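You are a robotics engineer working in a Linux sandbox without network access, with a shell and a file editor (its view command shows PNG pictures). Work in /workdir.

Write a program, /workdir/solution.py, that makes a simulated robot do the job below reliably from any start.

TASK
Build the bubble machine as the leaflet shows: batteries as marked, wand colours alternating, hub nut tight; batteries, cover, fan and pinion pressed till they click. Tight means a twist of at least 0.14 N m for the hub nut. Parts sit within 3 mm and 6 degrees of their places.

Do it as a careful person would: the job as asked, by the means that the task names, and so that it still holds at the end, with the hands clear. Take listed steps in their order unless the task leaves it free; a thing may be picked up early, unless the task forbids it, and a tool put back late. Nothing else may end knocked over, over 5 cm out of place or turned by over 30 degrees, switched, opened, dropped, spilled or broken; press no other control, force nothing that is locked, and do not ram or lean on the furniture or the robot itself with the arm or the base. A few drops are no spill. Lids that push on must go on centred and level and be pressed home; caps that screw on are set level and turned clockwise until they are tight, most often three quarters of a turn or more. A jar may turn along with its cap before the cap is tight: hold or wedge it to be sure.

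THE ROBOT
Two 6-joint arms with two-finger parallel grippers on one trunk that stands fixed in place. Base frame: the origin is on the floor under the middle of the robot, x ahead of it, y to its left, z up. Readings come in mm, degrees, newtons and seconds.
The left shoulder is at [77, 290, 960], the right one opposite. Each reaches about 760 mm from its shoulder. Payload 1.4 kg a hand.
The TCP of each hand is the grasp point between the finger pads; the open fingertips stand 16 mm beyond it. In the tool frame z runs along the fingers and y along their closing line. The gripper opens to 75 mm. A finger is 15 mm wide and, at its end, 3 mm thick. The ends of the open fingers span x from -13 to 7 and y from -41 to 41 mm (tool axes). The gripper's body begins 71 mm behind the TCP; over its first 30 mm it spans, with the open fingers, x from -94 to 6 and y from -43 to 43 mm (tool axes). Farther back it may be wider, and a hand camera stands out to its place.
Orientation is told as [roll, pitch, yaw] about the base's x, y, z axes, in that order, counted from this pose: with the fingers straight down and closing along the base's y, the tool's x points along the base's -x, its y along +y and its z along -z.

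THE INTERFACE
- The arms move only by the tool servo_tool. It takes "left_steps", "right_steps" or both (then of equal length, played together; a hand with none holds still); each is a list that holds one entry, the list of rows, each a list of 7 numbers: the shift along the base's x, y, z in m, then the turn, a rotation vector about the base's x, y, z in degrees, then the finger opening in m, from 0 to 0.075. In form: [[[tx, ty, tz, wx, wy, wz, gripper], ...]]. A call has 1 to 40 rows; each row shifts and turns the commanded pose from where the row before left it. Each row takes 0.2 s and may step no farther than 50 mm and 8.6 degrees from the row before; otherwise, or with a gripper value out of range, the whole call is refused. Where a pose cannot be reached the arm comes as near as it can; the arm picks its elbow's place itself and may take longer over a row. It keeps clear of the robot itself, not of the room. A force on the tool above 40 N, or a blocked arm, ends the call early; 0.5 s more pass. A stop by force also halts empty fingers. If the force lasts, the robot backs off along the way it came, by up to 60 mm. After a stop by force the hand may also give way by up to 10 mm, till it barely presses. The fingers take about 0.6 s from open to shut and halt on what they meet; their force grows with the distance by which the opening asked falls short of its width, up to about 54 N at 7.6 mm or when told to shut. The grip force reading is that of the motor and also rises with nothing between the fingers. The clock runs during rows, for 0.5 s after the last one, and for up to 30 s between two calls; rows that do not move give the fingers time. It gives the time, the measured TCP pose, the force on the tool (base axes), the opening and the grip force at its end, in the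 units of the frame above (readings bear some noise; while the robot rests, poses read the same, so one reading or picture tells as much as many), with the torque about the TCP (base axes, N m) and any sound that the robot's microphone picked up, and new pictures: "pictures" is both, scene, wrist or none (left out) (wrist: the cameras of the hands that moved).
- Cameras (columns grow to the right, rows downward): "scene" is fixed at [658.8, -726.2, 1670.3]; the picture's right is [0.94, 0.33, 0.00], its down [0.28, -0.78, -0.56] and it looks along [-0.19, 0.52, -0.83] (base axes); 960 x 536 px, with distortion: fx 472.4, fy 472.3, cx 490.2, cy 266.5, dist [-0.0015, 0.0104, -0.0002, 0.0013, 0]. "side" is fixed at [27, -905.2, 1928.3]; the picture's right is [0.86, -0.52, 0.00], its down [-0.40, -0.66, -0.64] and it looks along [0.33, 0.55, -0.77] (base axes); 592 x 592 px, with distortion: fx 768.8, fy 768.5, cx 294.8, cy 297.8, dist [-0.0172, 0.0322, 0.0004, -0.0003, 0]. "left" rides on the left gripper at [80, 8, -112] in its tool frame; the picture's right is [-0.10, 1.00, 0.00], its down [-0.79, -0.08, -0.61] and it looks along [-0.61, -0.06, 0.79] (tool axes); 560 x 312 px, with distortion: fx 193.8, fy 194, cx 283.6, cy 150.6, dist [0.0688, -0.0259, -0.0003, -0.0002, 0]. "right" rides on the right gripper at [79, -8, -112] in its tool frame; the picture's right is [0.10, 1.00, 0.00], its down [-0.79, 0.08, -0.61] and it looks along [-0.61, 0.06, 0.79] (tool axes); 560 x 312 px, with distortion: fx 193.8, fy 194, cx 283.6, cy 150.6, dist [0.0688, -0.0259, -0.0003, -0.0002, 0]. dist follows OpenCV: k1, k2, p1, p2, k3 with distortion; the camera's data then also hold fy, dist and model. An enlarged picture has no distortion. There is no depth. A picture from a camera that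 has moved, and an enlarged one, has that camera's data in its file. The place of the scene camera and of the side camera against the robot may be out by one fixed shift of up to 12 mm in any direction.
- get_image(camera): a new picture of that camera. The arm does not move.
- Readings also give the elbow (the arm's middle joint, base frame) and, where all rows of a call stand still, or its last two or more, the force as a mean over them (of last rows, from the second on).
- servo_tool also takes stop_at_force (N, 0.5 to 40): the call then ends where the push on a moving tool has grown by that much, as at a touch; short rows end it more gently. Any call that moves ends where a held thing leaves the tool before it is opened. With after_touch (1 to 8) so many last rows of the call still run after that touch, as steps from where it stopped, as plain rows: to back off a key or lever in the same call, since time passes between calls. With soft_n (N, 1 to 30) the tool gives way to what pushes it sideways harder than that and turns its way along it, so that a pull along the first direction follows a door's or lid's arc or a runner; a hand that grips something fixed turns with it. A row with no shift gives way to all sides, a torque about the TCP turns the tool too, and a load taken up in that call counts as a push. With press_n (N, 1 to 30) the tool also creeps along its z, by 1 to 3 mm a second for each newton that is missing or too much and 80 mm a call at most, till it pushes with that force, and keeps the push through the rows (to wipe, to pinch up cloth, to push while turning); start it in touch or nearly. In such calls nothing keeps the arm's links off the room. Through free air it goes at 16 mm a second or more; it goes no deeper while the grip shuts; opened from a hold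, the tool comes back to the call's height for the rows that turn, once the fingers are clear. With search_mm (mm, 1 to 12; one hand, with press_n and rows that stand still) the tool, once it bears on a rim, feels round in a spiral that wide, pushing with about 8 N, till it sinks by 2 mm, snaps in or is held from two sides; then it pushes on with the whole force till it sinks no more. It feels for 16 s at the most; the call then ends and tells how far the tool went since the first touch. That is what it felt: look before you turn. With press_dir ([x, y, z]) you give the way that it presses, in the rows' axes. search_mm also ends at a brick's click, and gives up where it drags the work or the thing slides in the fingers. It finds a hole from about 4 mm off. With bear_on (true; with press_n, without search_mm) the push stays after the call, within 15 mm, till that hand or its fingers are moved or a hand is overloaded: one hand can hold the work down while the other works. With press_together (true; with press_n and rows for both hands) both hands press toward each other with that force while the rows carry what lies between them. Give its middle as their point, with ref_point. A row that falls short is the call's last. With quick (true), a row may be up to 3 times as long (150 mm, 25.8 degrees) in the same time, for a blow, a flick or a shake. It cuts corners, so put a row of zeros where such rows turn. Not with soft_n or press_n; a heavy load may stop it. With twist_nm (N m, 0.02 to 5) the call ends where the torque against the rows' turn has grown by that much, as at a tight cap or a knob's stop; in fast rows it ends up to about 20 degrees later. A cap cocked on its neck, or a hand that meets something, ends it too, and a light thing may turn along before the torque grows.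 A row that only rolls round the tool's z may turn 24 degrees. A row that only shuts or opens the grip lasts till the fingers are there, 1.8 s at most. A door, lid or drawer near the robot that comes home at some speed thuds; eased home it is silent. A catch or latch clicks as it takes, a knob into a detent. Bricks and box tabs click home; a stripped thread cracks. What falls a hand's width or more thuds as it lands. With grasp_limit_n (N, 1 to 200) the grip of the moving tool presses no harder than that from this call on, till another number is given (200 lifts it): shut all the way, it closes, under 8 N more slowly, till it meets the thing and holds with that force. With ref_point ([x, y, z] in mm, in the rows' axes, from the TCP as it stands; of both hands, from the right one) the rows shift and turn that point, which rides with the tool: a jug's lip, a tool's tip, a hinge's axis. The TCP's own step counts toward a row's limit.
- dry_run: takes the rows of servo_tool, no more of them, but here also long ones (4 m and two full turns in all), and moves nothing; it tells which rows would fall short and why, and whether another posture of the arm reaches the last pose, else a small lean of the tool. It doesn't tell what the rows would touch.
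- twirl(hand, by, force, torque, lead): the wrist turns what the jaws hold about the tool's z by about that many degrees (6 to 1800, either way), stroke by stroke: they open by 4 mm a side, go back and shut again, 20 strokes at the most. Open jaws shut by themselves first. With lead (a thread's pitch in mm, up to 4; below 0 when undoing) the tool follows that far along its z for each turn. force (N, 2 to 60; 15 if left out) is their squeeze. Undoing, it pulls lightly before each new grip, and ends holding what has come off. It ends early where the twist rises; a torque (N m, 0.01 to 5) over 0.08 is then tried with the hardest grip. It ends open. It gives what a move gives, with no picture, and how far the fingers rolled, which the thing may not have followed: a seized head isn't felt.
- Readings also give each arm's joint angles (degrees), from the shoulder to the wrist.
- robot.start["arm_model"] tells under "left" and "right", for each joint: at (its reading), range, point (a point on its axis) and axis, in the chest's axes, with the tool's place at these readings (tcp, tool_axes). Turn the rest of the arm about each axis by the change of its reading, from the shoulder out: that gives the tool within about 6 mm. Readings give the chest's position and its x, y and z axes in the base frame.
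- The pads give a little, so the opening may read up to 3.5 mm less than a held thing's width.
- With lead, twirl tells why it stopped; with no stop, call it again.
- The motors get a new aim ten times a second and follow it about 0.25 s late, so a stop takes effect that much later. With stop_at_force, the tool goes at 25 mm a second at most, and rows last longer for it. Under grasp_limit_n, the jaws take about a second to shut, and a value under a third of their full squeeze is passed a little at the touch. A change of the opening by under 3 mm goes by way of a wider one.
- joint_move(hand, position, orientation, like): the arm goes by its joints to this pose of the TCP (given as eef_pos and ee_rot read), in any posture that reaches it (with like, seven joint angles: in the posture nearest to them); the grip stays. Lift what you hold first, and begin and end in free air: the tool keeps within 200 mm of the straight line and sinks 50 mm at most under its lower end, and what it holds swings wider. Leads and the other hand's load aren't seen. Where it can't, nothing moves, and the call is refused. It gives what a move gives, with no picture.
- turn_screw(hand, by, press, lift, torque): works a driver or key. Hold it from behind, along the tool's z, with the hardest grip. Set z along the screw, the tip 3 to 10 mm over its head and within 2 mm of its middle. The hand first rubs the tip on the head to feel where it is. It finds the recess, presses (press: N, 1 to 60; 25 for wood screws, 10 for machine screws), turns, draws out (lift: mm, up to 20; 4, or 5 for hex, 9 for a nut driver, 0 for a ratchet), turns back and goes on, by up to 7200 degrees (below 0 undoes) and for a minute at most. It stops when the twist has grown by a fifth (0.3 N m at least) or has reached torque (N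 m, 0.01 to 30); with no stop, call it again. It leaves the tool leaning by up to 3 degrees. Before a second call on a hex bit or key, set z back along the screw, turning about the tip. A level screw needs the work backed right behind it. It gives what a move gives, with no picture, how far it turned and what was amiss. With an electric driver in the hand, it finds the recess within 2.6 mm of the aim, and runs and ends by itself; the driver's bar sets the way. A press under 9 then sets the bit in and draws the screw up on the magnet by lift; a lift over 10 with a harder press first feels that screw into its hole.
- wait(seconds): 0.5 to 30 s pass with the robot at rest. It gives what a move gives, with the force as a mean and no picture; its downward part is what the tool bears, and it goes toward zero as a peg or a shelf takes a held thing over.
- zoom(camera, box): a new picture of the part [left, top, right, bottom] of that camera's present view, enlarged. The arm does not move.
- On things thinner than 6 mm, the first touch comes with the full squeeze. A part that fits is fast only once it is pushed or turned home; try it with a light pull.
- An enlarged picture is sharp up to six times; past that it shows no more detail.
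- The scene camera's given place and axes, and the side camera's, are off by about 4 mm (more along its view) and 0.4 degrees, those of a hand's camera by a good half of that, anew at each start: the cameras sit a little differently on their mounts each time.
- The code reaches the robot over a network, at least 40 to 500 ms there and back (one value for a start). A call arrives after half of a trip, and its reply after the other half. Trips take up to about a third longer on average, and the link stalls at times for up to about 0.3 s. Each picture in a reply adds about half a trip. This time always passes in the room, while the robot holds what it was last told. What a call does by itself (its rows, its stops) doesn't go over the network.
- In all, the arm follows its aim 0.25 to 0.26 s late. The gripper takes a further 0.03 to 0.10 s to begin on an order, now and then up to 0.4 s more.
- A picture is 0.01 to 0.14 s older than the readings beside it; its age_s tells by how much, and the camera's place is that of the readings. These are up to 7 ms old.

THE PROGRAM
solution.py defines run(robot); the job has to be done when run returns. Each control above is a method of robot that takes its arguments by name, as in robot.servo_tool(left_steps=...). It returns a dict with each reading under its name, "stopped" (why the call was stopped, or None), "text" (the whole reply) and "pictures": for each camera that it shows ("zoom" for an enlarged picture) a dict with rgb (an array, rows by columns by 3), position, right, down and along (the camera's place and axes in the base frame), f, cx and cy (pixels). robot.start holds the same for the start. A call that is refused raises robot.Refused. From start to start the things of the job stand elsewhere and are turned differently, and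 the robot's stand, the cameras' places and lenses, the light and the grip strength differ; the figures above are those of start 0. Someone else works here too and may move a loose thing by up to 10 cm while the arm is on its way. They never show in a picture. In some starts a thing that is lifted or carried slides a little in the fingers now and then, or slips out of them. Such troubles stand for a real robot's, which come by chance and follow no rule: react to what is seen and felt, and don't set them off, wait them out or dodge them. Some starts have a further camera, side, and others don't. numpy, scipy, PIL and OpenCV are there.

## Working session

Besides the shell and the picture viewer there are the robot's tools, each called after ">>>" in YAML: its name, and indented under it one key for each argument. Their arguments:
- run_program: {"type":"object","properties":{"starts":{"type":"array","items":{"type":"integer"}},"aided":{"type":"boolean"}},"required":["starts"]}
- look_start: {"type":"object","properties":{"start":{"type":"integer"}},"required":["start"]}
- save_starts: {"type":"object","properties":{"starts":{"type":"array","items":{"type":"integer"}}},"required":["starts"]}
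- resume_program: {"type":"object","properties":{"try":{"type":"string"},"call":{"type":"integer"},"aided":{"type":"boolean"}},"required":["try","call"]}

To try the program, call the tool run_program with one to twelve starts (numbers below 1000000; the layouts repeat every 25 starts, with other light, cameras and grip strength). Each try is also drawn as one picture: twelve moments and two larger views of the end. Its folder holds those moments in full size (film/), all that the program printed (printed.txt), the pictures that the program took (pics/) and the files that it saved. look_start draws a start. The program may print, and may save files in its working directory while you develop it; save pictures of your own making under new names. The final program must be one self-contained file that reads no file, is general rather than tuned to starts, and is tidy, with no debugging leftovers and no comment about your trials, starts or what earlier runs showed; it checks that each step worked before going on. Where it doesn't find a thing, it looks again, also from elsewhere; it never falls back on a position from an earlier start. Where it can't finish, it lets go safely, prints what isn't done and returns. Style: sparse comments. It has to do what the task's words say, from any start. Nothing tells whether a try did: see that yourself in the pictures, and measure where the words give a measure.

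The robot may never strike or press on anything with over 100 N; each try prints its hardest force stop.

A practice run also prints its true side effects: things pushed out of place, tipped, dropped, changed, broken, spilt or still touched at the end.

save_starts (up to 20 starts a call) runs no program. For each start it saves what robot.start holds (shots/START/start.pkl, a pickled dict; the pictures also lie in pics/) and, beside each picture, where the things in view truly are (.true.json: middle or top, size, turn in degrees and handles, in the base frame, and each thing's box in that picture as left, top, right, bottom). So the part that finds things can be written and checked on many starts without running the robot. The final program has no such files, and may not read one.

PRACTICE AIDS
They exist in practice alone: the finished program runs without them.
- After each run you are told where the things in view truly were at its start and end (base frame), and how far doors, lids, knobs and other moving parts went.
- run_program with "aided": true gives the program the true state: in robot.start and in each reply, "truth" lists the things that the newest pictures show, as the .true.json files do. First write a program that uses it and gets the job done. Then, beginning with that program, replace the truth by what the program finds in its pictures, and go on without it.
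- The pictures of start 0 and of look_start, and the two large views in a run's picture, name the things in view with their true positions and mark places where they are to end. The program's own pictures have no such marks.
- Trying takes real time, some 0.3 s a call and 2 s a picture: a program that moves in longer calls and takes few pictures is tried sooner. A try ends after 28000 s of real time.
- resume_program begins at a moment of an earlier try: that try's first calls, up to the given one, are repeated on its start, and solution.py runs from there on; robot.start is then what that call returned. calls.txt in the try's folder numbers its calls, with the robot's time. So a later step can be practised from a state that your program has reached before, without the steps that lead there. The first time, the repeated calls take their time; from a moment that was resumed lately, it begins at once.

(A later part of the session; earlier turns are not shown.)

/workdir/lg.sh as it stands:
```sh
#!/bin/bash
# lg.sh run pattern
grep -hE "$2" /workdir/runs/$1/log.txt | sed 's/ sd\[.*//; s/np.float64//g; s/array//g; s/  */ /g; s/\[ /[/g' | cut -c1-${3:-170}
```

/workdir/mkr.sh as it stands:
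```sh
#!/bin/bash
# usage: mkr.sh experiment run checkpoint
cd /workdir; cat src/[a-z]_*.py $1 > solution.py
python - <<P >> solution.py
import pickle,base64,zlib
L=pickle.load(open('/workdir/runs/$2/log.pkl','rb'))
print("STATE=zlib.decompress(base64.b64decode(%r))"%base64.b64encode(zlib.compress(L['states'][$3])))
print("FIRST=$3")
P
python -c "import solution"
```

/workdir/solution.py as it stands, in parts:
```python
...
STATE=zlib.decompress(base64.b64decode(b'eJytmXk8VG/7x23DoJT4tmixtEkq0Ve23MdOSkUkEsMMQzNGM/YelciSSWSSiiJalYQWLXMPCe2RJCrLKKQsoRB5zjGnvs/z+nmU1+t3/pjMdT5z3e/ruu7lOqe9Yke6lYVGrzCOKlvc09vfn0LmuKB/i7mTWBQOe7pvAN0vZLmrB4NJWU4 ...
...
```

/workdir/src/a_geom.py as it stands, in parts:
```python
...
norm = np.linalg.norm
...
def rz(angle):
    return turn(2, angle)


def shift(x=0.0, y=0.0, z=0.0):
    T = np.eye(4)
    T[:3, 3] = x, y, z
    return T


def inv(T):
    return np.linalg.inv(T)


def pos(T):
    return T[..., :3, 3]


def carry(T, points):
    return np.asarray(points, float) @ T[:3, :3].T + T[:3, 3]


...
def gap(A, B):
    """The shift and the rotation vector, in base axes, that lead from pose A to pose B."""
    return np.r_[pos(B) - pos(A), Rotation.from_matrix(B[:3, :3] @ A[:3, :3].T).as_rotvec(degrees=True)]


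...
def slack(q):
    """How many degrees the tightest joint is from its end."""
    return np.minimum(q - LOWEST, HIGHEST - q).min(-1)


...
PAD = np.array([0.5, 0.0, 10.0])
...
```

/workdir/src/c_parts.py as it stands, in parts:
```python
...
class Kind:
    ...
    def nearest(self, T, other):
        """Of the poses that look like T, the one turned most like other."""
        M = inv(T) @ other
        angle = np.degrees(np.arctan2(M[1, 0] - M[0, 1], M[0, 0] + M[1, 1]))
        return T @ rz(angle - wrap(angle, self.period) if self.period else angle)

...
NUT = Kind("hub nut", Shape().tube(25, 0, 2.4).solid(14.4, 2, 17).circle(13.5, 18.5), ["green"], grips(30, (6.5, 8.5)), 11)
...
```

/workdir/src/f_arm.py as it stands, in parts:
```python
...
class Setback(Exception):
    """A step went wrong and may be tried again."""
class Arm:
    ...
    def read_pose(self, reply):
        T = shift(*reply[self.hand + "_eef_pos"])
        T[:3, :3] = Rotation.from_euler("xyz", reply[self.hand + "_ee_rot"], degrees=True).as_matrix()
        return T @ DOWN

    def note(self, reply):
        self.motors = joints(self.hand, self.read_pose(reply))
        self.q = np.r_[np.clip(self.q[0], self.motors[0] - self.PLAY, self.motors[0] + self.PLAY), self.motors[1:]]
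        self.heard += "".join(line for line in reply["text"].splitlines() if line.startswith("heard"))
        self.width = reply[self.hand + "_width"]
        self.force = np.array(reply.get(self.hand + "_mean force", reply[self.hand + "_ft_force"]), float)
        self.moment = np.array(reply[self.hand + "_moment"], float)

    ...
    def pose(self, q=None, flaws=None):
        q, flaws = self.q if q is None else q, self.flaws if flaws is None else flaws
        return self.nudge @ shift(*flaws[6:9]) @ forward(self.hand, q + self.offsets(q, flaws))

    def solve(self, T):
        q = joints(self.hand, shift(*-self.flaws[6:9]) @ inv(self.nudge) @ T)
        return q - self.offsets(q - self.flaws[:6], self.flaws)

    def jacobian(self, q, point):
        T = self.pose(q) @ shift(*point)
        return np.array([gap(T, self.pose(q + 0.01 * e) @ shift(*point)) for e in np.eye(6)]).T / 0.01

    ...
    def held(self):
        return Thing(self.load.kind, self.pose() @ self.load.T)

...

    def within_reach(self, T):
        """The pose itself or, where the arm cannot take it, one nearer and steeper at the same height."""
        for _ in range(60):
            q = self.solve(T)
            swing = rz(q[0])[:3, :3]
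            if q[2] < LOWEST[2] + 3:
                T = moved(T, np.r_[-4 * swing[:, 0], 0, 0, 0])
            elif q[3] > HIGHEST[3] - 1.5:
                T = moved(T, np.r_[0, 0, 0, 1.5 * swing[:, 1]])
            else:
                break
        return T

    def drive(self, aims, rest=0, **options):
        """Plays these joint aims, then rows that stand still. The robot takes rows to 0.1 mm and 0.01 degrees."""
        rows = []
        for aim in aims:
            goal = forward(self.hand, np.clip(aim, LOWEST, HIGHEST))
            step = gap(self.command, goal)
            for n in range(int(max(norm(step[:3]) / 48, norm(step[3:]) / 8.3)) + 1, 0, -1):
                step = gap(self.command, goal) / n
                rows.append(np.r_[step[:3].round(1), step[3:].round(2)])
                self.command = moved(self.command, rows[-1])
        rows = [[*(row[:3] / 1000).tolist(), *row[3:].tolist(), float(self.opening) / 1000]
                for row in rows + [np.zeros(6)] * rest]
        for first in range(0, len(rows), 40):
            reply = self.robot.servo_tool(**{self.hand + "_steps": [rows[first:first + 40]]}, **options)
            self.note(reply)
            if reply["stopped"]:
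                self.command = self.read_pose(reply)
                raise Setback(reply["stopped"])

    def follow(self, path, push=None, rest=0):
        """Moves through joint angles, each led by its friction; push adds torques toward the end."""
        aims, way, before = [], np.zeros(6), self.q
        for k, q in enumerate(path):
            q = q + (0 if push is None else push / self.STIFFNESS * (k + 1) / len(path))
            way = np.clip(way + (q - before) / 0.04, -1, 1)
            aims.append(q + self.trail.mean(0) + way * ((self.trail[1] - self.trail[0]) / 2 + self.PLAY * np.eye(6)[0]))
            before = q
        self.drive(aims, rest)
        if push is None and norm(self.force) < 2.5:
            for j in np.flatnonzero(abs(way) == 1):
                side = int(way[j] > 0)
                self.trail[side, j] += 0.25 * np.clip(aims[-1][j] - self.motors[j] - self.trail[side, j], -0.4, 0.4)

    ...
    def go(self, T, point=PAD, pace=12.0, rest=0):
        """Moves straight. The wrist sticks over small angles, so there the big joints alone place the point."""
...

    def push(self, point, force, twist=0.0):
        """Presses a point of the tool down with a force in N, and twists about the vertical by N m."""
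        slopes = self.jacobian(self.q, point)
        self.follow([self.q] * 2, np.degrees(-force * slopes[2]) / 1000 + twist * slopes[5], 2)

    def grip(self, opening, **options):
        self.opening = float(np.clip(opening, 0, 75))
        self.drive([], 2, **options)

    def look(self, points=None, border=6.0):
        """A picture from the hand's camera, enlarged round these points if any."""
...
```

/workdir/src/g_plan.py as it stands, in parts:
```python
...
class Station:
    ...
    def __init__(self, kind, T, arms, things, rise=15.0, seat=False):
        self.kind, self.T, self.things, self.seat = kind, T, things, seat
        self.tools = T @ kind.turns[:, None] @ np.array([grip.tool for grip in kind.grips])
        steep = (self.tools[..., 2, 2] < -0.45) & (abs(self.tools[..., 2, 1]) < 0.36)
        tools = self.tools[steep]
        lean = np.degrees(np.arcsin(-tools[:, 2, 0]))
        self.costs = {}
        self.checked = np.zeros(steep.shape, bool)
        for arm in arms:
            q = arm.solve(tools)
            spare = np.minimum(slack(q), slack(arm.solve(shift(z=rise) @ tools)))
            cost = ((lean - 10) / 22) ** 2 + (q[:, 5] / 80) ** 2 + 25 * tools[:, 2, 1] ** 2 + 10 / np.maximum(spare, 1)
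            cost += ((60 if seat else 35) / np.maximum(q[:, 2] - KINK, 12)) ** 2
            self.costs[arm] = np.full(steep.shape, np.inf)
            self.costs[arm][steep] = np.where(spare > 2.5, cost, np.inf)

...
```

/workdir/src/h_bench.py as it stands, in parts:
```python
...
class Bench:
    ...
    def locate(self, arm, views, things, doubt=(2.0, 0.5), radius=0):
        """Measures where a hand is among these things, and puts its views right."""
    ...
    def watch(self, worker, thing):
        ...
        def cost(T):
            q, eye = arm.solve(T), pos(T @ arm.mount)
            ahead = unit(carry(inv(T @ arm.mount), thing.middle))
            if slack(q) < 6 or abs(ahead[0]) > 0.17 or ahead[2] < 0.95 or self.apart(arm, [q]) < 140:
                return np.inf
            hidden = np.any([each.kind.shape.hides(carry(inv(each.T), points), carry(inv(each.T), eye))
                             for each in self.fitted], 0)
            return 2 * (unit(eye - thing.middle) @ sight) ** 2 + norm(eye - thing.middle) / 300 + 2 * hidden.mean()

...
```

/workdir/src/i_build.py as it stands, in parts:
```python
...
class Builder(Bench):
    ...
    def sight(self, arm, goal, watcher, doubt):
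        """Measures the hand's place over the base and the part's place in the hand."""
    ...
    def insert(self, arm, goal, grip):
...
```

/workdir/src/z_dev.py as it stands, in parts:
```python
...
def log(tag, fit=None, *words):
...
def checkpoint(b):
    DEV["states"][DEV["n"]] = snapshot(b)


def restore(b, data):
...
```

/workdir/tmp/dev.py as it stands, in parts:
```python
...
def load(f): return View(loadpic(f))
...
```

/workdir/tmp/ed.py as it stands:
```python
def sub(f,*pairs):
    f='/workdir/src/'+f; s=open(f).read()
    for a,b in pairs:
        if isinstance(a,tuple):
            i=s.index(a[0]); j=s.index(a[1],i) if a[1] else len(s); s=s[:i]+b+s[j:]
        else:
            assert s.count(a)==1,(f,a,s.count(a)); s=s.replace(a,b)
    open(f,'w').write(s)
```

View /workdir/tmp/m.png

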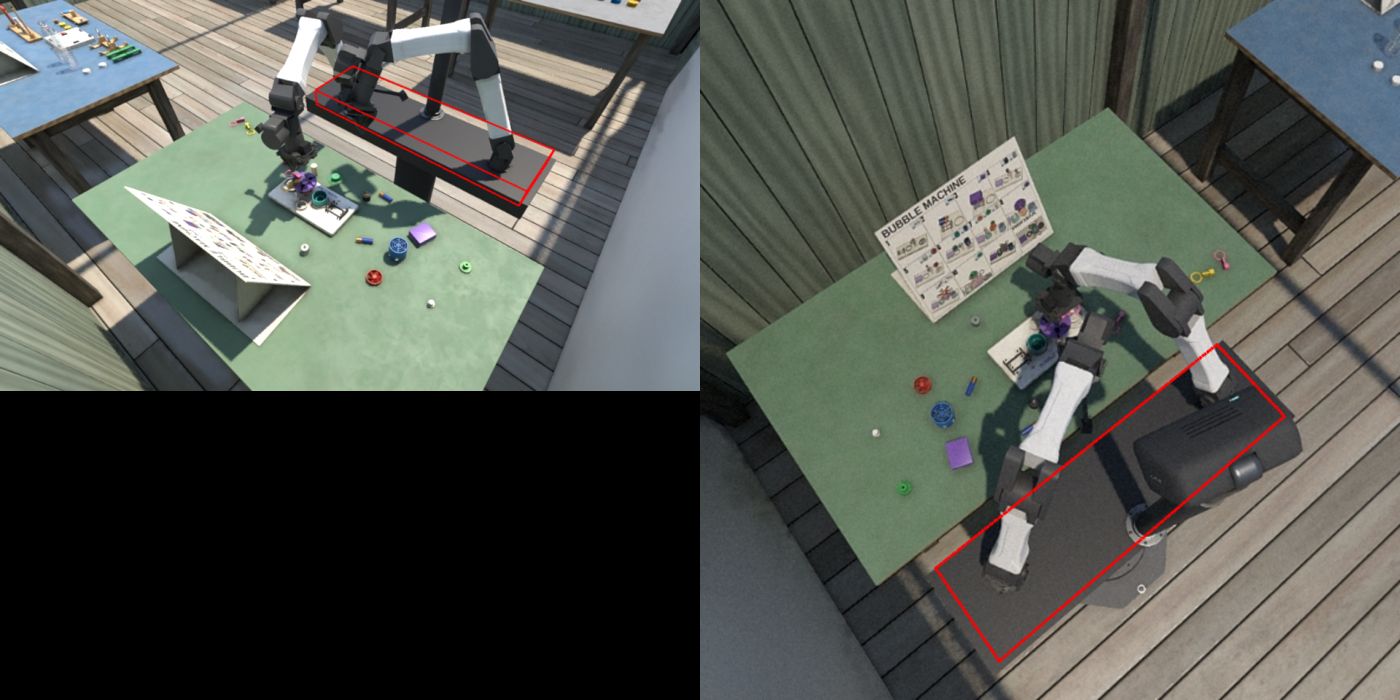

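```bash
cd /workdir; python - <<'E'
import sys; sys.path.insert(0,'tmp')
from ed import sub
sub('f_arm.py',
('''    def within_reach(self, T):
        """The pose itself or, where the arm cannot take it, one nearer and steeper at the same height."""
''','''    def off_trunk(self, T):
        """How far the fingers and the camera stay ahead of the robot's trunk."""
        x, _, z = np.moveaxis(np.array([pos(T), pos(T @ self.told_mount)]) - self.flaws[6:9], -1, 0)
        return (x - 194 + np.interp(z, (885, 920, 1040, 1140), (0, 35, 35, 135))).min(0)

    def spare(self, T):
        """Roughly how many degrees the arm has to spare in a pose."""
        return np.minimum(slack(self.solve(T)), 2 + self.off_trunk(T) / 2)

    def within_reach(self, T):
        """The pose itself or, where the arm cannot take it, the next best at the same height."""
'''),
('''1.5 * swing[:, 1]])
''','''1.5 * swing[:, 1]])
            elif self.off_trunk(T) < -3:
                T = shift(3) @ T
'''),
('''                raise Setback(reply["stopped"])
''','''                raise Setback(reply["stopped"])
            if "out of reach" in reply["text"]:
                self.reset_command(reply)
                raise Setback("the arm cannot go there")

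    def reset_command(self, reply):
        """After rows that fell short the commanded pose is unknown, so it is set anew."""
        self.command = self.read_pose(reply)
        self.note(self.robot.joint_move(hand=self.hand, position=reply[self.hand + "_eef_pos"],
                                        orientation=reply[self.hand + "_ee_rot"], like=reply[self.hand + "_joint angles"]))
'''),
(('    def follow(','            way = np.clip'),'''    def follow(self, path, push=None, rest=0):
        """Moves through joint angles, each led by its friction; push gives further torques for each."""
        aims, way, before = [], np.zeros(6), self.q
        for k, q in enumerate(path):
            q = q + (0 if push is None else push[k] / self.STIFFNESS)
'''),
(('    def push(','    def grip('),'''    def push(self, point, force, twist=0.0, path=None):
        """Presses a point of the tool down with a force in N and twists clockwise by N m, here or along a path."""
        shares, path = (np.ones(len(path)), path) if path else ((0.5, 1), [self.q] * 2)
        wrench = np.array([0, 0, -np.degrees(force) / 1000, 0, 0, -twist])
        self.follow(path, [share * wrench @ self.jacobian(q, point) for share, q in zip(shares, path)], 2)

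'''))
sub('g_plan.py',('np.minimum(slack(q), slack(arm.solve(shift(z=rise) @ tools)))','np.minimum(arm.spare(tools), arm.spare(shift(z=rise) @ tools))'))
sub('h_bench.py',('if slack(q) < 6','if arm.spare(T) < 6'))
E
cat > exp/e14.py <<'E'
def experiment(robot):
    b=Builder(robot); restore(b,STATE)
    arm=b.arms[1]; w=b.arms[0]
    goal=NUT.nearest(b.fitted[0].T@shift(z=72),arm.held().T)
    point=pos(arm.load.T); total=0; th=0; hot=0
    for stroke in range(12):
        hold=inv(arm.load.T)
        for th in np.arange(th-10,-51,-10):
            h=gap(goal,arm.held().T)[2]
            arm.push(point,6,0,[arm.solve(goal@shift(z=h)@rz(t)@hold) for t in (th+6.6,th+3.3,th)])
            g=gap(goal@rz(th),arm.held().T); total+=10
            log('turn',None,total,int(th),g,arm.force,arm.moment,arm.width)
            hot+=abs(arm.moment[2])>0.25
            if hot>=2: checkpoint(b); return
        arm.push(point,2)
        b.sight(arm,goal,None,1)
        h=gap(goal,arm.held().T)[2]
        log('seated',None,gap(goal@rz(th),arm.held().T))
        checkpoint(b)
        arm.grip(40)
        arm.follow([arm.solve(goal@shift(z=h+2)@rz(t)@hold) for t in range(-44,51,6)],rest=1); th=50
        b.locate(arm,[arm.look(pos(goal)[None],70)],b.fitted)
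        for k in range(4):
            T=goal@shift(z=h)@rz(th)@hold
            arm.go(T,rest=1)
            if norm(carry(T,PAD)-carry(arm.pose(),PAD))<1: break
        arm.grip(0)
        b.sight(arm,goal,None,1)
        log('regrip',None,gap(goal@rz(th),arm.held().T),arm.width)
E
./mkr.sh exp/e14.py 016_start11 337
```

```text
(no output)
```

>>> resume_program:
  try: "016_start11"
  call: 337

```text
start 11: the program ran to its end; ended at 681 s after 233 calls; force stops 0; side effects: bm nut is still touched; picture: runs/017_start11/film.png
truly, at the start (base frame, mm): fan motor middle [614.0, -10.0, 757.0], turned -62.0 degrees; gear motor middle [344.0, 5.0, 758.0], turned 86.0 degrees; fan duct middle [455.0, 203.0, 765.0], turned 90.0 degrees; small gear middle [372.0, 377.0, 749.0], turned -159.0 degrees; large gear middle [627.0, 417.0, 753.0], turned 59.0 degrees; wick holder middle [548.0, -521.0, 755.0], turned 38.0 degrees; foam wick middle [367.0, -205.0, 763.0], turned 153.0 degrees; wand hub middle [536.0, -350.0, 745.0], turned -47.0 degrees; yellow bubble wand middle [289.0, -260.0, 748.0], turned -80.0 degrees; pink bubble wand middle [260.0, -71.0, 748.0], turned -65.0 degrees; yellow bubble wand middle [326.0, -421.0, 748.0], turned -37.0 degrees; pink bubble wand middle [350.0, -652.0, 748.0], turned -22.0 degrees; yellow bubble wand middle [348.0, -575.0, 748.0], turned 68.0 degrees; pink bubble wand middle [385.0, -301.0, 748.0], turned 111.0 degrees; battery middle [302.0, 51.0, 747.0], turned -93.0 degrees; battery middle [480.0, 102.0, 747.0], turned -58.0 degrees
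truly, at the end (base frame, mm): fan motor middle [614.0, -10.0, 757.0], turned -62.0 degrees; gear motor middle [344.0, 5.0, 758.0], turned 86.0 degrees; fan duct middle [455.0, 203.0, 765.0], turned 90.0 degrees; small gear middle [372.0, 377.0, 749.0], turned -159.0 degrees; large gear middle [458.0, -154.0, 798.0], turned 1.0 degrees; wick holder middle [456.0, -93.0, 774.0], turned 68.0 degrees; foam wick middle [367.0, -205.0, 763.0], turned 153.0 degrees; wand hub middle [458.0, -154.0, 816.0], turned -27.0 degrees; yellow bubble wand middle [499.0, -175.0, 822.0], turned -27.0 degrees; pink bubble wand middle [460.0, -201.0, 822.0], turned -87.0 degrees; pink bubble wand middle [350.0, -652.0, 748.0], turned -22.0 degrees; yellow bubble wand middle [348.0, -575.0, 748.0], turned 68.0 degrees; pink bubble wand middle [385.0, -301.0, 748.0], turned 111.0 degrees; battery middle [302.0, 51.0, 747.0], turned -93.0 degrees; battery middle [480.0, 102.0, 747.0], turned -58.0 degrees; battery cover middle [357.0, 226.0, 751.0], turned -21.0 degrees
calls 570 sim 681 wall 703 cpu 7
```

```bash
cd /workdir; ./lg.sh 017_start11 'regrip|SAID|turn|seated' | cut -d' ' -f3-
```

```text
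turn 10 -10 [-0.62 -0.51 7.09 -0.16 0.01 0.6 ] [-0.89 -0.05 7.33] [-0.14 -0.06 0.05] 28.60
turn 20 -20 [-0.29 -0.17 7.11 -0.26 0.35 0.25] [-1.64 -0.84 6.95] [-0.02 -0.09 0.03] 28.60
turn 30 -30 [-0.3 -0.24 7.06 -0.2 0.42 0.44] [-2.08 -0.88 6.17] [-0.05 -0.03 0.04] 28.60
turn 40 -40 [-0.32 -0.38 7.01 -0.15 0.37 0.44] [-2.02 -0.8 6.16] [-0.08 -0.05 -0.01] 28.60
turn 50 -50 [-0.22 -0.28 6.88 -0.21 0.15 0.35] [-1.63 -1.19 5.85] [0.01 -0.04 0.04] 28.60
seated [-0.42 -0.1 7.47 0.14 0.08 0.3 ]
regrip [-0.3 -0.51 7.51 -0.32 0.14 0.16] 28.90
turn 60 40 [-0.44 -1.05 6.99 -0.27 0.05 0.29] [2.66 0.01 5.36] [0.05 0.18 0.03] 28.90
turn 70 30 [-0.6 -0.8 6.89 -0.36 0.17 0.38] [2.02 -0.49 6.22] [0.02 0.14 0.04] 28.90
turn 80 20 [-0.67 -0.92 7. -0.31 0.2 0.36] [2.15 -0.3 5.84] [-0.02 0. 0.04] 28.90
turn 90 10 [-0.39 -0.96 6.95 -0.21 -0.06 -0.01] [2.32 -0.75 5.74] [0.1 0.14 0.02] 28.90
turn 100 0 [-0.38 -1. 6.92 -0.17 -0.09 0.57] [1.67 -0.13 6.16] [0.03 0.02 0.05] 28.90
turn 110 -10 [-0.57 -1.12 6.43 -0.26 -0.02 0.42] [-1.39 -1.16 6.75] [0.02 -0.02 0.03] 28.90
turn 120 -20 [-0.41 -1.2 6.46 -0.32 0.29 0.59] [-0.77 -0.87 6.74] [-0.01 -0.09 0.03] 28.90
turn 130 -30 [-0.47 -1.02 6.55 -0.26 0.18 0.17] [-2.27 -1.68 6.01] [-0.03 -0.04 0.04] 28.90
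turn 140 -40 [-0.44 -1.1 6.55 -0.31 -0.01 0.46] [-1.7 -1.59 5.69] [-0.03 -0.04 0.01] 28.90
turn 150 -50 [-0.54 -1.03 6.46 -0.31 -0.01 0.37] [-1.81 -1.49 5.37] [0. -0.04 0.03] 28.90
seated [-0.42 -0.1 7.02 0.25 -0.01 0.56]
regrip [-0.3 -0.46 7.14 -0.27 0.08 0.05] 28.90
turn 160 40 [-0.52 -0.74 6.94 -0.14 -0.04 0.1 ] [2.01 0.84 5.11] [0.02 0.14 0.02] 28.90
turn 170 30 [-0.72 -0.76 6.48 -0.1 -0.05 0.19] [2.11 0.62 5.99] [-0.01 0.05 0.04] 28.90
turn 180 20 [-0.82 -0.71 6.48 -0.18 0.03 0.36] [1.87 0.13 5.09] [0.01 0.03 0.09] 28.90
turn 190 10 [-0.76 -0.38 6.62 -0.07 -0.18 0.62] [1.58 -0.17 5.5 ] [-0.06 0.02 0.05] 28.90
turn 200 0 [-0.65 -0.5 6.58 -0.25 -0.12 0.24] [0.67 -0.21 5.27] [-0.03 -0.02 0.06] 28.90
turn 210 -10 [-0.8 -0.84 6.19 -0.28 0.01 0.41] [-1.17 -0.13 7. ] [-0.11 -0.04 0.03] 28.90
turn 220 -20 [-0.59 -0.79 6.37 -0.4 0.13 0.25] [-2.26 -1.43 6.27] [0.08 -0.14 0.04] 28.90
turn 230 -30 [-0.56 -1. 6.34 -0.24 0.14 0.78] [-1.38 -0.11 6.05] [-0.1 -0.02 0.07] 28.90
turn 240 -40 [-0.48 -0.96 6.28 -0.28 0.16 0.35] [-2.13 -0.82 5.77] [-0.21 0.01 0.06] 28.90
turn 250 -50 [-0.68 -0.85 6.21 -0.32 0.09 0.46] [-1.56 -0.67 5.84] [-0.06 0.03 0.02] 28.90
seated [-0.48 -0.09 6.78 0.09 0.05 0.58]
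regrip [-0.23 -0.49 6.8 -0.37 -0.04 -0.01] 28.60
turn 260 40 [-0.51 -0.67 6.34 -0.26 0.08 0.22] [1.77 0.59 5.5 ] [-0.04 -0.03 0.05] 28.40
turn 270 30 [-0.44 -1.21 6.2 -0.35 0.08 0.36] [1.8 0.03 5.41] [-0.04 0.02 0.04] 28.40
turn 280 20 [-0.51 -1.09 6.19 -0.2 -0.16 0.3 ] [1.55 0.1 5.09] [-0.04 0.03 0.07] 28.40
turn 290 10 [-0.45 -1.16 6.08 -0.26 -0.1 0.36] [1.63 -0.6 5.84] [-0.01 0.05 0.03] 28.40
turn 300 0 [-0.44 -1.28 6.04 -0.44 0. 0.28] [1.28 0.64 5.01] [-0.12 -0.01 0.02] 28.40
turn 310 -10 [-0.57 -1.41 5.67 -0.44 0.08 0.65] [-0.52 -0.24 7.58] [-0.1 0.01 0.05] 28.40
turn 320 -20 [-0.39 -1.44 6. -0.46 0.02 0.51] [-1.77 -1.02 5.35] [-0.13 0.03 0.03] 28.40
turn 330 -30 [-0.44 -1.35 5.94 -0.54 0.19 0.46] [-2.08 -1.08 5.68] [0.04 -0.12 0.03] 28.40
turn 340 -40 [-0.36 -1.26 5.87 -0.42 0.21 0.48] [-2.02 -0.98 5.72] [0.01 -0.08 0.02] 28.40
turn 350 -50 [-0.31 -1.32 5.84 -0.32 -0.02 0.53] [-1.52 -0.71 5.46] [-0.03 0. 0.02] 28.40
seated [-0.4 -0.09 6.42 0.11 0.1 0.6 ]
regrip [-0.14 -0.46 6.4 -0.33 -0.02 0.12] 28.60
turn 360 40 [-0.3 -0.83 6.07 -0.22 0.07 0.24] [1.82 0.49 5.32] [-0.04 -0.04 0.04] 28.60
turn 370 30 [-0.14 -0.72 5.9 -0.36 0.24 0.01] [1.64 -0.38 5.88] [0.04 -0.15 0.01] 28.60
turn 380 20 [-0.05 -0.9 5.91 -0.16 -0.08 0.66] [1.92 0.38 5.51] [0. 0.03 0. ] 28.60
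turn 390 10 [-0.41 -0.62 5.77 -0.28 0.12 0.3 ] [2.07 -0.29 4.81] [0.03 -0.04 0.04] 28.60
turn 400 0 [-0.33 -0.7 5.86 -0.25 0.05 0.25] [1.94 -0.14 4.61] [-0.04 -0.05 0.03] 28.60
turn 410 -10 [-0.55 -0.9 5.48 -0.35 0.15 0.49] [-0.41 -0.76 6.96] [-0.05 0.01 0.06] 28.60
turn 420 -20 [-0.49 -0.76 5.59 -0.35 0.17 0.45] [-1.1 -1.29 6.29] [-0.08 -0.06 0.06] 28.60
turn 430 -30 [-0.2 -0.75 5.31 -0.27 -0.03 0.65] [-1.81 -0.28 5.37] [-0.23 -0.07 0. ] 28.60
turn 440 -40 [-0.29 -0.68 5.21 -0.39 0.12 0.09] [-1.47 -1.75 5.62] [0.04 -0.07 0.03] 28.60
turn 450 -50 [-0.4 -0.9 5.33 -0.35 0.01 0.32] [-2.25 -1.33 5.47] [0.06 -0.17 0.09] 28.60
seated [-0.35 -0.08 6.06 0.14 0.11 0.44]
regrip [-0.14 -0.49 6.1 -0.3 -0.01 0.24] 28.90
turn 460 40 [-0.6 -0.57 5.81 -0.15 -0.04 0.5 ] [2.06 -0.03 5.81] [0. 0.03 0.04] 28.90
turn 470 30 [-0.67 -0.44 5.71 -0.14 -0.12 0.04] [2.32 -0.06 5.69] [0.09 0.2 0.04] 28.90
turn 480 20 [-0.8 -0.58 5.7 -0.34 0.13 0.1 ] [1.4 -0.79 5.79] [0.08 -0.05 0.04] 28.90
turn 490 10 [-0.72 -0.5 5.65 -0.19 -0.04 0.05] [1.64 0.41 6.36] [-0.03 0.09 0.01] 28.90
turn 500 0 [-0.76 -0.54 5.6 -0.16 0.03 0.23] [1.05 -0.05 6.5 ] [0. 0.01 0.05] 28.90
turn 510 -10 [-0.58 -0.69 5.29 -0.19 0.25 0.49] [-2.02 -0.96 5.51] [-0.05 -0.13 0.06] 28.90
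turn 520 -20 [-0.65 -0.74 5.3 -0.27 0.25 0.32] [-1.45 -0.37 6.82] [-0.01 -0.04 0.05] 28.90
turn 530 -30 [-0.56 -0.79 5.3 -0.17 0.06 0.32] [-1.07 -0.73 6.45] [0. 0. 0.04] 28.90
turn 540 -40 [-0.52 -0.83 5.25 -0.2 -0.03 0.41] [-1.95 -1.01 5.4 ] [-0.07 -0.1 0.05] 28.90
turn 550 -50 [-0.48 -0.53 5.3 -0.23 0.1 0.18] [-2.28 -1.13 5.65] [-0.08 -0.04 0.04] 28.90
seated [-0.39 -0.09 5.78 0.24 0.09 0.24]
regrip [-0.08 -0.47 5.75 -0.26 0.03 -0.06] 28.60
turn 560 40 [-0.41 -0.82 5.52 -0.15 0.13 0.29] [1.89 0.34 6.18] [-0.13 -0.09 0.04] 28.60
turn 570 30 [-0.41 -0.8 5.52 -0.28 0.05 0.4 ] [1.66 0.35 6.25] [-0.16 -0.07 0.06] 28.60
turn 580 20 [-0.53 -0.55 5.01 -0.32 -0.12 0.2 ] [1.38 -0.36 5.02] [0.02 0. 0.01] 28.60
turn 590 10 [-0.47 -0.69 4.99 -0.3 0.02 0.38] [0.47 0.29 2.71] [-0.18 -0.09 0.06] 28.60
turn 600 0 [-0.33 -1.08 4.83 -0.18 0.15 0.69] [1.06 0.9 5.43] [-0.17 -0.02 0.06] 28.60
turn 610 -10 [-0.42 -0.52 5.16 -0.34 0.23 0.59] [-1.71 -0.51 5.76] [-0.08 -0.01 0.05] 28.60
turn 620 -20 [-0.3 -0.61 5.06 -0.33 0.26 0.55] [-1.32 -0.52 7.65] [-0.06 -0.03 0.03] 28.60
turn 630 -30 [-0.22 -0.86 5.06 -0.33 0.09 0.52] [-1.31 -0.25 5.92] [-0.28 0.15 0.04] 28.60
turn 640 -40 [-0.21 -0.86 4.77 -0.32 0.12 0.61] [-1.88 -0.48 5.53] [-0.32 0.05 0.06] 28.60
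turn 650 -50 [-0.13 -0.74 4.74 -0.38 0.19 0.38] [-1.98 -0.96 5.31] [0.13 -0.29 0.06] 28.60
seated [-0.35 -0.09 5.52 0.09 0.18 0.37]
regrip [-0.08 -0.48 5.42 -0.24 0.08 0.04] 28.60
turn 660 40 [-0.35 -0.95 5.03 -0.24 0.11 0.03] [1.75 -0.38 6.04] [-0.03 0.08 0.06] 28.60
turn 670 30 [-0.45 -0.83 5. -0.12 0.18 0.23] [2.16 -0.44 6.74] [0.05 0.22 0.04] 28.60
turn 680 20 [-0.33 -0.91 5.07 -0.01 0.09 0.09] [1.95 -0.34 5.75] [0.09 0.2 0.01] 28.60
turn 690 10 [-0.27 -1.12 4.99 -0.04 0.11 0.34] [1.69 0.26 4.81] [-0.01 0.05 0.01] 28.60
turn 700 0 [-0.37 -1.06 4.85 -0.2 0.24 0.05] [0.61 -0.69 5.77] [0.07 -0.03 0.06] 28.60
turn 710 -10 [-0.37 -1.14 4.67 -0.26 0.33 0.18] [-1.91 -1.6 6.02] [0.19 -0.06 0.01] 28.60
turn 720 -20 [-0.52 -1.16 4.72 -0.25 0.53 0.14] [-2.06 -1.94 5.52] [0.17 -0.08 0.06] 28.60
turn 730 -30 [-0.38 -1.4 4.65 -0.04 0.2 0.36] [-1.52 -0.38 5.72] [-0.21 0. 0.01] 28.60
turn 740 -40 [-0.24 -1.3 4.59 -0.22 0.12 0.39] [-2.09 -1.39 6.05] [0.19 -0.1 0.01] 28.60
turn 750 -50 [-0.17 -1.39 4.43 -0.13 0.29 0.59] [-2.39 -1.52 6.2 ] [-0.01 0.01 0.01] 28.60
seated [-0.22 -0.09 5.03 0.2 0.09 0.62]
regrip [-0.11 -0.53 5.13 -0.3 0.03 0.01] 28.90
turn 760 40 [-0.38 -1.02 4.73 -0.06 -0.29 0.14] [2.43 0.15 5.68] [0.04 0.26 0.08] 28.90
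turn 770 30 [-0.43 -0.98 4.6 -0.09 -0.18 0.34] [1.29 -0.03 4. ] [0.05 0. 0.07] 28.90
turn 780 20 [-0.37 -1.12 4.59 -0.03 -0.26 0.1 ] [2.54 0.24 6.03] [0.03 0.2 0.04] 28.90
turn 790 10 [-0.14 -0.99 4.56 -0.14 -0.02 0.17] [1.1 -0.29 5.86] [-0.01 -0.17 0.02] 28.90
turn 800 0 [-0.29 -0.98 4.43 -0.32 0.05 0.37] [0.5 -0.47 5.94] [-0.07 -0.17 0.05] 28.90
turn 810 -10 [-0.15 -1.19 4.27 -0.29 0.09 0.43] [-1.42 -0.48 6.09] [-0.08 -0.05 0.02] 28.90
turn 820 -20 [-0.25 -1.19 4.45 -0.32 0.2 0.38] [-2.58 -1. 5.48] [-0.11 -0.21 0. ] 28.90
turn 830 -30 [-0.3 -1.22 4.43 -0.23 0.1 0.68] [-1.91 -0.61 5.45] [-0.14 -0.05 0.05] 28.90
turn 840 -40 [-0.27 -1.06 4.29 -0.32 0.33 0.41] [-1.56 -1.81 6.1 ] [0.14 -0.17 0.05] 28.90
turn 850 -50 [-0.09 -1.09 4.21 -0.2 0.07 0.26] [-2.57 -1.34 5.94] [-0.08 -0.1 0.02] 28.90
seated [-0.31 -0.11 4.71 0.28 0.11 0.34]
regrip [-0.08 -0.55 4.83 -0.32 -0.06 0.25] 28.90
turn 860 40 [-0.51 -0.95 4.13 -0.45 0.17 -0.02] [1.57 -0.25 5.57] [0.01 0. 0.03] 28.90
turn 870 30 [-0.46 -1.09 3.98 -0.08 -0.05 0.26] [2.53 0.6 5.93] [-0.09 0. 0.04] 28.90
turn 880 20 [-0.27 -1.04 4.02 -0.08 0.07 0.35] [0.98 0.5 5.17] [-0.04 0.01 0.08] 28.90
turn 890 10 [-0.42 -1. 4.03 -0.14 0.17 0.19] [1.48 -0.08 5.68] [-0.02 0. 0.01] 28.90
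turn 900 0 [-0.41 -1.05 3.86 -0.2 0.05 0.09] [1.23 0.1 8.14] [-0.13 0.04 0.03] 28.90
turn 910 -10 [-0.5 -0.96 3.77 -0.21 0.16 0.35] [-1.84 -1.02 5.18] [-0.07 -0.09 0.06] 28.90
turn 920 -20 [-0.51 -1.07 3.75 -0.31 0.25 0.26] [-1.19 -1.4 5.38] [0. -0.07 0.05] 28.90
turn 930 -30 [-0.49 -0.98 3.7 -0.21 0.25 0.56] [-1.7 -1.22 6.33] [-0.01 -0.1 0.06] 28.90
turn 940 -40 [-0.47 -1.1 3.82 -0.27 0.16 0.11] [-1.29 -1.47 6.02] [0.06 -0.07 0.07] 28.90
turn 950 -50 [-0.43 -1.11 3.69 -0.1 0.07 0.46] [-1.95 -1.03 5.79] [-0.02 -0.06 0.03] 28.90
seated [-0.3 -0.1 4.36 0.15 0.18 0.45]
regrip [-0.05 -0.49 4.43 -0.23 -0. -0.12] 28.40
turn 960 40 [-0.71 -0.63 3.97 -0.25 0.04 0.09] [1.96 0.14 6.37] [-0.02 0.06 0.06] 28.40
turn 970 30 [-0.76 -0.55 4. -0.13 -0.01 0.26] [2.04 0.13 5.88] [-0.15 0.06 0.07] 28.40
turn 980 20 [-0.67 -0.75 3.96 -0.34 0.09 0.47] [0.42 0.43 5. ] [-0.14 -0.19 -0.01] 28.40
turn 990 10 [-0.72 -0.72 3.73 -0.21 -0.09 0.52] [2.37 0.86 6.15] [-0.31 -0.04 0.08] 28.40
turn 1000 0 [-0.77 -0.76 3.41 -0.38 -0.01 0.32] [0.12 0.45 7.33] [-0.22 -0.07 0.04] 28.40
turn 1010 -10 [-0.77 -0.7 3.46 -0.35 -0.05 0.27] [-1.52 -0.86 5.54] [-0.23 0.02 0.05] 28.40
turn 1020 -20 [-0.63 -0.95 3.61 -0.42 0.19 0.52] [-1.45 -0.8 6.27] [-0.04 -0.03 0.05] 28.40
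turn 1030 -30 [-0.58 -1.13 3.5 -0.38 0.42 0.49] [-2.77 -1.08 5.28] [-0.02 -0.22 -0.03] 28.40
turn 1040 -40 [-0.61 -1.03 3.51 -0.25 0.31 0.39] [-2.24 -1.23 4.97] [-0.13 -0.18 0.03] 28.40
turn 1050 -50 [-0.66 -0.95 3.44 -0.3 0.36 0.46] [-2.46 -1.4 5.13] [-0.05 -0.27 0.01] 28.40
seated [-0.33 -0.11 4.07 0.23 0.14 0.53]
regrip [-0.07 -0.5 4.08 -0.23 0.06 0.1 ] 28.90
turn 1060 40 [-0.54 -1.21 3.68 -0.17 -0.04 -0.04] [2.4 -0.19 5.05] [0.05 0.34 0.05] 28.90
turn 1070 30 [-0.52 -1.12 3.58 -0.15 0.09 0.16] [1.89 0.17 5.97] [0.03 0.02 0.06] 28.90
turn 1080 20 [-0.56 -1.01 3.59 -0.16 0.03 -0.03] [2.45 -0.06 6.21] [0.04 0.26 0.09] 28.90
turn 1090 10 [-0.63 -0.97 3.62 -0.18 0.09 0.11] [1.65 -0.23 6.03] [0.01 0.09 0.03] 28.90
turn 1100 0 [-0.7 -1.06 3.39 -0.05 0.18 0.51] [0.2 0.09 8.03] [-0.06 -0.01 0. ] 28.90
turn 1110 -10 [-0.34 -1.02 3.23 0.01 0.17 0.46] [-1.97 -0.89 5.8 ] [-0.16 -0.16 0.05] 28.90
turn 1120 -20 [-0.4 -1.1 3.2 -0.09 0.33 0.47] [-1.93 -1.07 6.06] [-0.08 -0.11 0.01] 28.90
turn 1130 -30 [-0.39 -1. 3.24 -0.11 0.31 0.2 ] [-1.26 -1.3 6.18] [0.02 -0.05 0.03] 28.90
turn 1140 -40 [-0.54 -0.98 3.42 -0.15 0.31 0.24] [-1.71 -1.95 5.86] [0.15 -0.1 0.01] 28.90
turn 1150 -50 [-0.51 -1. 3.47 -0.13 0.2 -0.06] [-2.3 -2.12 4.99] [0.15 -0.14 0.02] 28.90
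seated [-0.29 -0.18 3.63 0.15 0.08 -0.06]
regrip [-0.04 -0.54 3.81 -0.35 0.04 0.18] 29.20
```

```bash
cd /workdir; python - <<'E'
import sys; sys.path.insert(0,'tmp')
from ed import sub
sub('f_arm.py',
('def follow(self, path, push=None, rest=0):','def follow(self, path, push=None, rest=0, **options):'),
('        self.drive(aims, rest)\n','        self.drive(aims, rest, **options)\n'),
('twist=0.0, path=None):','twist=0.0, path=None, **options):'),
('zip(shares, path)], 2)','zip(shares, path)], 2, **options)'))
E
cat > exp/e14.py <<'E'
def experiment(robot):
    b=Builder(robot); restore(b,STATE)
    arm=b.arms[1]; w=b.arms[0]
    goal=NUT.nearest(b.fitted[0].T@shift(z=72),arm.held().T)@rz(-50)
    point=pos(arm.load.T); th=50
    def rep(tag,*a): log(tag,None,*a,gap(goal,arm.held().T)[[2,5]],arm.moment[2],arm.width)
    for stroke in range(14):
        hold=inv(arm.load.T)
        h=gap(goal,arm.held().T)[2]
        checkpoint(b)
        while True:
            try:
                arm.push(point,6,0,[arm.solve(goal@shift(z=h)@rz(t)@hold) for t in np.arange(th-1,-71,-4)],twist_nm=0.1)
                rep('end'); stop=False
            except Setback as e:
                rep('stop'); stop=True
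            th=gap(goal,arm.held().T)[5]
            if stop or arm.moment[2]>.15:
                checkpoint(b)
                for k in range(1,30):
                    arm.push(point,8,0,[arm.solve(goal@shift(z=h-.4)@rz(th-1.5*k)@hold)]); rep('creep',float(th-1.5*k))
                    if k==3 and arm.moment[2]<.1: break
                else: return
                th=gap(goal,arm.held().T)[5]
            if th<-60: break
        arm.push(point,2)
        b.sight(arm,goal,None,1)
        h=gap(goal,arm.held().T)[2]
        arm.grip(40)
        arm.follow([arm.solve(goal@shift(z=h+2)@rz(t)@hold) for t in range(-62,71,6)],rest=1); th=70
        b.locate(arm,[arm.look(pos(goal)[None],70)],b.fitted)
        for k in range(4):
            T=goal@shift(z=h)@rz(th)@hold
            arm.go(T,rest=1)
            if norm(carry(T,PAD)-carry(arm.pose(),PAD))<1: break
        arm.grip(0)
        b.sight(arm,goal,None,1)
E
./mkr.sh exp/e14.py 017_start11 563; python -c "
import pickle;L=pickle.load(open('runs/017_start11/log.pkl','rb'));print(list(L['states']))"
```

```text
[349, 368, 388, 408, 427, 445, 466, 487, 506, 525, 544, 562]Traceback (most recent call last):
  File "<stdin>", line 3, in <module>
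KeyError: 563
```

```bash
cd /workdir; sed -i 's/@rz(-50)/@rz(50)/; s/; th=50/; th=-50/' exp/e14.py; ./mkr.sh exp/e14.py 017_start11 562
```

```text
(no output)
```

>>> resume_program:
  try: "017_start11"
  call: 562

```text
start 11: the program ran to its end; ended at 955 s after 185 calls; force stops 0; side effects: bm nut is still touched; picture: runs/018_start11/film.png
truly, at the start (base frame, mm): fan motor middle [614.0, -10.0, 757.0], turned -62.0 degrees; gear motor middle [344.0, 5.0, 758.0], turned 86.0 degrees; fan duct middle [455.0, 203.0, 765.0], turned 90.0 degrees; small gear middle [372.0, 377.0, 749.0], turned -159.0 degrees; large gear middle [627.0, 417.0, 753.0], turned 59.0 degrees; wick holder middle [548.0, -521.0, 755.0], turned 38.0 degrees; foam wick middle [367.0, -205.0, 763.0], turned 153.0 degrees; wand hub middle [536.0, -350.0, 745.0], turned -47.0 degrees; yellow bubble wand middle [289.0, -260.0, 748.0], turned -80.0 degrees; pink bubble wand middle [260.0, -71.0, 748.0], turned -65.0 degrees; yellow bubble wand middle [326.0, -421.0, 748.0], turned -37.0 degrees; pink bubble wand middle [350.0, -652.0, 748.0], turned -22.0 degrees; yellow bubble wand middle [348.0, -575.0, 748.0], turned 68.0 degrees; pink bubble wand middle [385.0, -301.0, 748.0], turned 111.0 degrees; battery middle [302.0, 51.0, 747.0], turned -93.0 degrees; battery middle [480.0, 102.0, 747.0], turned -58.0 degrees
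truly, at the end (base frame, mm): fan motor middle [614.0, -10.0, 757.0], turned -62.0 degrees; gear motor middle [344.0, 5.0, 758.0], turned 86.0 degrees; fan duct middle [455.0, 203.0, 765.0], turned 90.0 degrees; small gear middle [372.0, 377.0, 749.0], turned -159.0 degrees; large gear middle [458.0, -154.0, 798.0], turned 1.0 degrees; wick holder middle [456.0, -93.0, 774.0], turned 68.0 degrees; foam wick middle [367.0, -205.0, 763.0], turned 153.0 degrees; wand hub middle [458.0, -154.0, 816.0], turned -28.0 degrees; yellow bubble wand middle [499.0, -176.0, 822.0], turned -28.0 degrees; pink bubble wand middle [459.0, -200.0, 822.0], turned -88.0 degrees; yellow bubble wand middle [326.0, -421.0, 748.0], turned -37.0 degrees; pink bubble wand middle [350.0, -652.0, 748.0], turned -22.0 degrees; yellow bubble wand middle [348.0, -575.0, 748.0], turned 68.0 degrees; pink bubble wand middle [385.0, -301.0, 748.0], turned 111.0 degrees; battery middle [302.0, 51.0, 747.0], turned -93.0 degrees; battery middle [480.0, 102.0, 747.0], turned -58.0 degrees
calls 747 sim 955 wall 603 cpu 7
```

```bash
cd /workdir; ./lg.sh 018_start11 'SAID|end|stop|creep' | cut -d' ' -f1,3- | head -70
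```

```text
[568 SAID stopped in row 5 (right hand): the torque grew by the amount asked; the commanded pose is now the measured one
[568 stop [3.68 -59.93] -0.04 28.90
[569 creep -61.43 [2.96 -60.76] 0.02 28.90
[570 creep -62.93 [3.05 -61.95] 0.00 28.90
[571 creep -64.43 [2.95 -63.21] 0.04 28.90
[580 SAID stopped in row 34 (right hand): the torque grew by the amount asked; the commanded pose is now the measured one
[580 stop [2.79 -54.99] -0.01 28.90
[581 creep -56.49 [2.44 -55.91] 0.03 28.90
[582 creep -57.99 [2.33 -57.2 ] 0.03 28.90
[583 creep -59.49 [2.3 -58.52] 0.05 28.90
[584 SAID stopped in row 3 (right hand): the torque grew by the amount asked; the commanded pose is now the measured one
[584 stop [3. -60.54] -0.01 28.90
[585 creep -62.04 [2.06 -61.6 ] 0.03 28.90
[586 creep -63.54 [1.96 -62.72] 0.01 28.90
[587 creep -65.04 [2.08 -64.26] 0.02 28.90
[596 SAID stopped in row 9 (right hand): the torque grew by the amount asked; the commanded pose is now the measured one
[596 stop [3.2 42.3] -0.03 28.60
[597 creep 40.80 [2.36 41.55] 0.03 28.60
[598 creep 39.30 [2.26 40.47] 0.01 28.60
[599 creep 37.80 [2.31 38.71] 0.03 28.60
[600 SAID stopped in row 16 (right hand): the torque grew by the amount asked; the commanded pose is now the measured one
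[600 stop [3.24 -17.19] -0.02 28.40
[601 creep -18.69 [2.18 -17.88] 0.04 28.40
[602 creep -20.19 [2.1 -19.34] 0.03 28.40
[603 creep -21.69 [2.11 -21.04] 0.05 28.40
[604 end [2.52 -69.65] 0.02 28.40
[616 SAID stopped in row 33 (right hand): the torque grew by the amount asked; the commanded pose is now the measured one
[616 stop [2.56 -52.11] -0.07 28.60
[617 creep -53.61 [1.42 -53.1 ] 0.03 28.60
[618 creep -55.11 [1.41 -54.29] 0.04 28.60
[619 creep -56.61 [1.27 -55.84] 0.05 28.60
[620 end [1.75 -68.38] 0.06 28.60
[632 SAID stopped in row 11 (right hand): the torque grew by the amount asked; the commanded pose is now the measured one
[632 stop [2.34 38.27] -0.06 28.90
[633 creep 36.77 [1.5 37.32] 0.06 28.90
[634 creep 35.27 [1.51 35.89] 0.02 28.90
[635 creep 33.77 [1.51 34.67] 0.02 28.90
[636 SAID stopped in row 21 (right hand): the torque grew by the amount asked; the commanded pose is now the measured one
[636 stop [2. -39.45] -0.05 28.90
[637 creep -40.95 [1.14 -40.25] 0.05 28.90
[638 creep -42.45 [0.94 -41.81] 0.02 28.90
[639 creep -43.95 [0.93 -43.27] 0.01 28.90
[640 end [1.29 -67.69] 0.05 28.90
[650 SAID stopped in row 22 (right hand): the torque grew by the amount asked; the commanded pose is now the measured one
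[650 stop [1.84 -6.95] -0.07 28.60
[651 creep -8.45 [1.11 -7.98] 0.05 28.60
[652 creep -9.95 [1.02 -9.31] 0.04 28.60
[653 creep -11.45 [1.03 -10.74] 0.04 28.60
[654 end [1.12 -67.25] 0.00 28.40
[666 SAID stopped in row 3 (right hand): the torque grew by the amount asked; the commanded pose is now the measured one
[666 stop [1.28 68.99] 0.00 28.90
[667 creep 67.49 [0.35 68. ] 0.05 28.90
[668 creep 65.99 [0.37 66.55] -0.01 28.90
[669 creep 64.49 [0.27 64.85] 0.06 28.90
[670 SAID stopped in row 6 (right hand): the torque grew by the amount asked; the commanded pose is now the measured one
[670 stop [1.09 50.24] -0.04 28.90
[671 creep 48.74 [-0.11 48.89] 0.05 28.90
[672 creep 47.24 [-0.1 47.81] 0.05 28.90
[673 creep 45.74 [-0.08 46.13] 0.02 28.90
[674 SAID stopped in row 5 (right hand): the torque grew by the amount asked; the commanded pose is now the measured one
[674 stop [0.7 33.72] -0.07 28.90
[675 creep 32.22 [-0.1 32.61] 0.01 28.90
[676 creep 30.72 [-0.18 31.1 ] 0.05 28.90
[677 creep 29.22 [-0.15 29.89] 0.03 28.90
[678 SAID stopped in row 5 (right hand): the torque grew by the amount asked; the commanded pose is now the measured one
[678 stop [0.79 18.79] -0.03 28.90
[679 creep 17.29 [0.06 17.88] 0.07 28.90
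[680 creep 15.79 [0.07 16.54] 0.02 28.90
[681 creep 14.29 [0.09 14.97] 0.06 28.90
[682 end [0.21 -69.41] 0.05 28.60
```

```bash
cd /workdir; ./lg.sh 018_start11 'SAID|end|stop|creep' | cut -d' ' -f1,3- | sed 's/(right hand.*//' | tail -n +71 | tail -42; python -c "
import pickle;L=pickle.load(open('runs/018_start11/log.pkl','rb'));print(list(L['states'])[-5:])"
```

```text
[700 SAID stopped in row 4 
[700 stop [0.81 37.11] -0.03 28.60
[701 creep 35.61 [-0.51 36.02] 0.04 28.40
[702 creep 34.11 [-0.48 34.5 ] 0.10 28.40
[703 creep 32.61 [-0.49 33.09] 0.03 28.40
[704 end [-0.18 -67.71] 0.05 28.40
[714 SAID stopped in row 7 
[714 stop [-0.21 47.47] -0.06 28.90
[715 creep 45.97 [-1.41 46.22] 0.03 28.90
[716 creep 44.47 [-1.32 45.07] 0.04 28.90
[717 creep 42.97 [-1.18 43.47] 0.06 28.90
[718 SAID stopped in row 6 
[718 stop [-0.22 25.58] -0.18 28.90
[719 creep 24.08 [-1.33 25.23] 0.14 28.90
[720 creep 22.58 [-1.3 24.39] 0.19 28.90
[721 creep 21.08 [-1.37 23.24] 0.22 28.90
[722 creep 19.58 [-1.42 21.56] 0.22 28.90
[723 creep 18.08 [-1.57 19.9 ] 0.25 28.90
[724 creep 16.58 [-1.66 18.71] 0.22 28.90
[725 creep 15.08 [-1.6 17.14] 0.17 28.60
[726 creep 13.58 [-1.57 15.6 ] 0.20 28.60
[727 creep 12.08 [-1.75 13.97] 0.21 28.40
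[728 creep 10.58 [-1.82 12.66] 0.24 28.40
[729 creep 9.08 [-1.7 11.34] 0.24 28.40
[730 creep 7.58 [-1.79 9.85] 0.22 28.40
[731 creep 6.08 [-1.8 8.4] 0.25 28.40
[732 creep 4.58 [-1.9 6.88] 0.25 28.40
[733 creep 3.08 [-1.85 5.21] 0.23 28.40
[734 creep 1.58 [-1.85 3.81] 0.24 28.40
[735 creep 0.08 [-1.89 2.41] 0.29 28.40
[736 creep -1.42 [-1.99 1.01] 0.29 28.40
[737 creep -2.92 [-2.1 -0.29] 0.33 28.40
[738 creep -4.42 [-2.09 -1.29] 0.37 28.40
[739 creep -5.92 [-2.1 -2.9] 0.40 28.40
[740 creep -7.42 [-2.2 -4.12] 0.39 28.40
[741 creep -8.92 [-2.09 -5.7 ] 0.45 28.40
[742 creep -10.42 [-2.16 -6.67] 0.48 28.40
[743 creep -11.92 [-2.44 -8.64] 0.47 28.40
[744 creep -13.42 [-2.44 -10.16] 0.42 28.40
[745 creep -14.92 [-2.42 -11.26] 0.51 28.40
[746 creep -16.42 [-2.42 -14.65] 0.20 27.80
[747 creep -17.92 [-2.4 -16.38] 0.18 27.80
[696, 700, 713, 714, 718]
```

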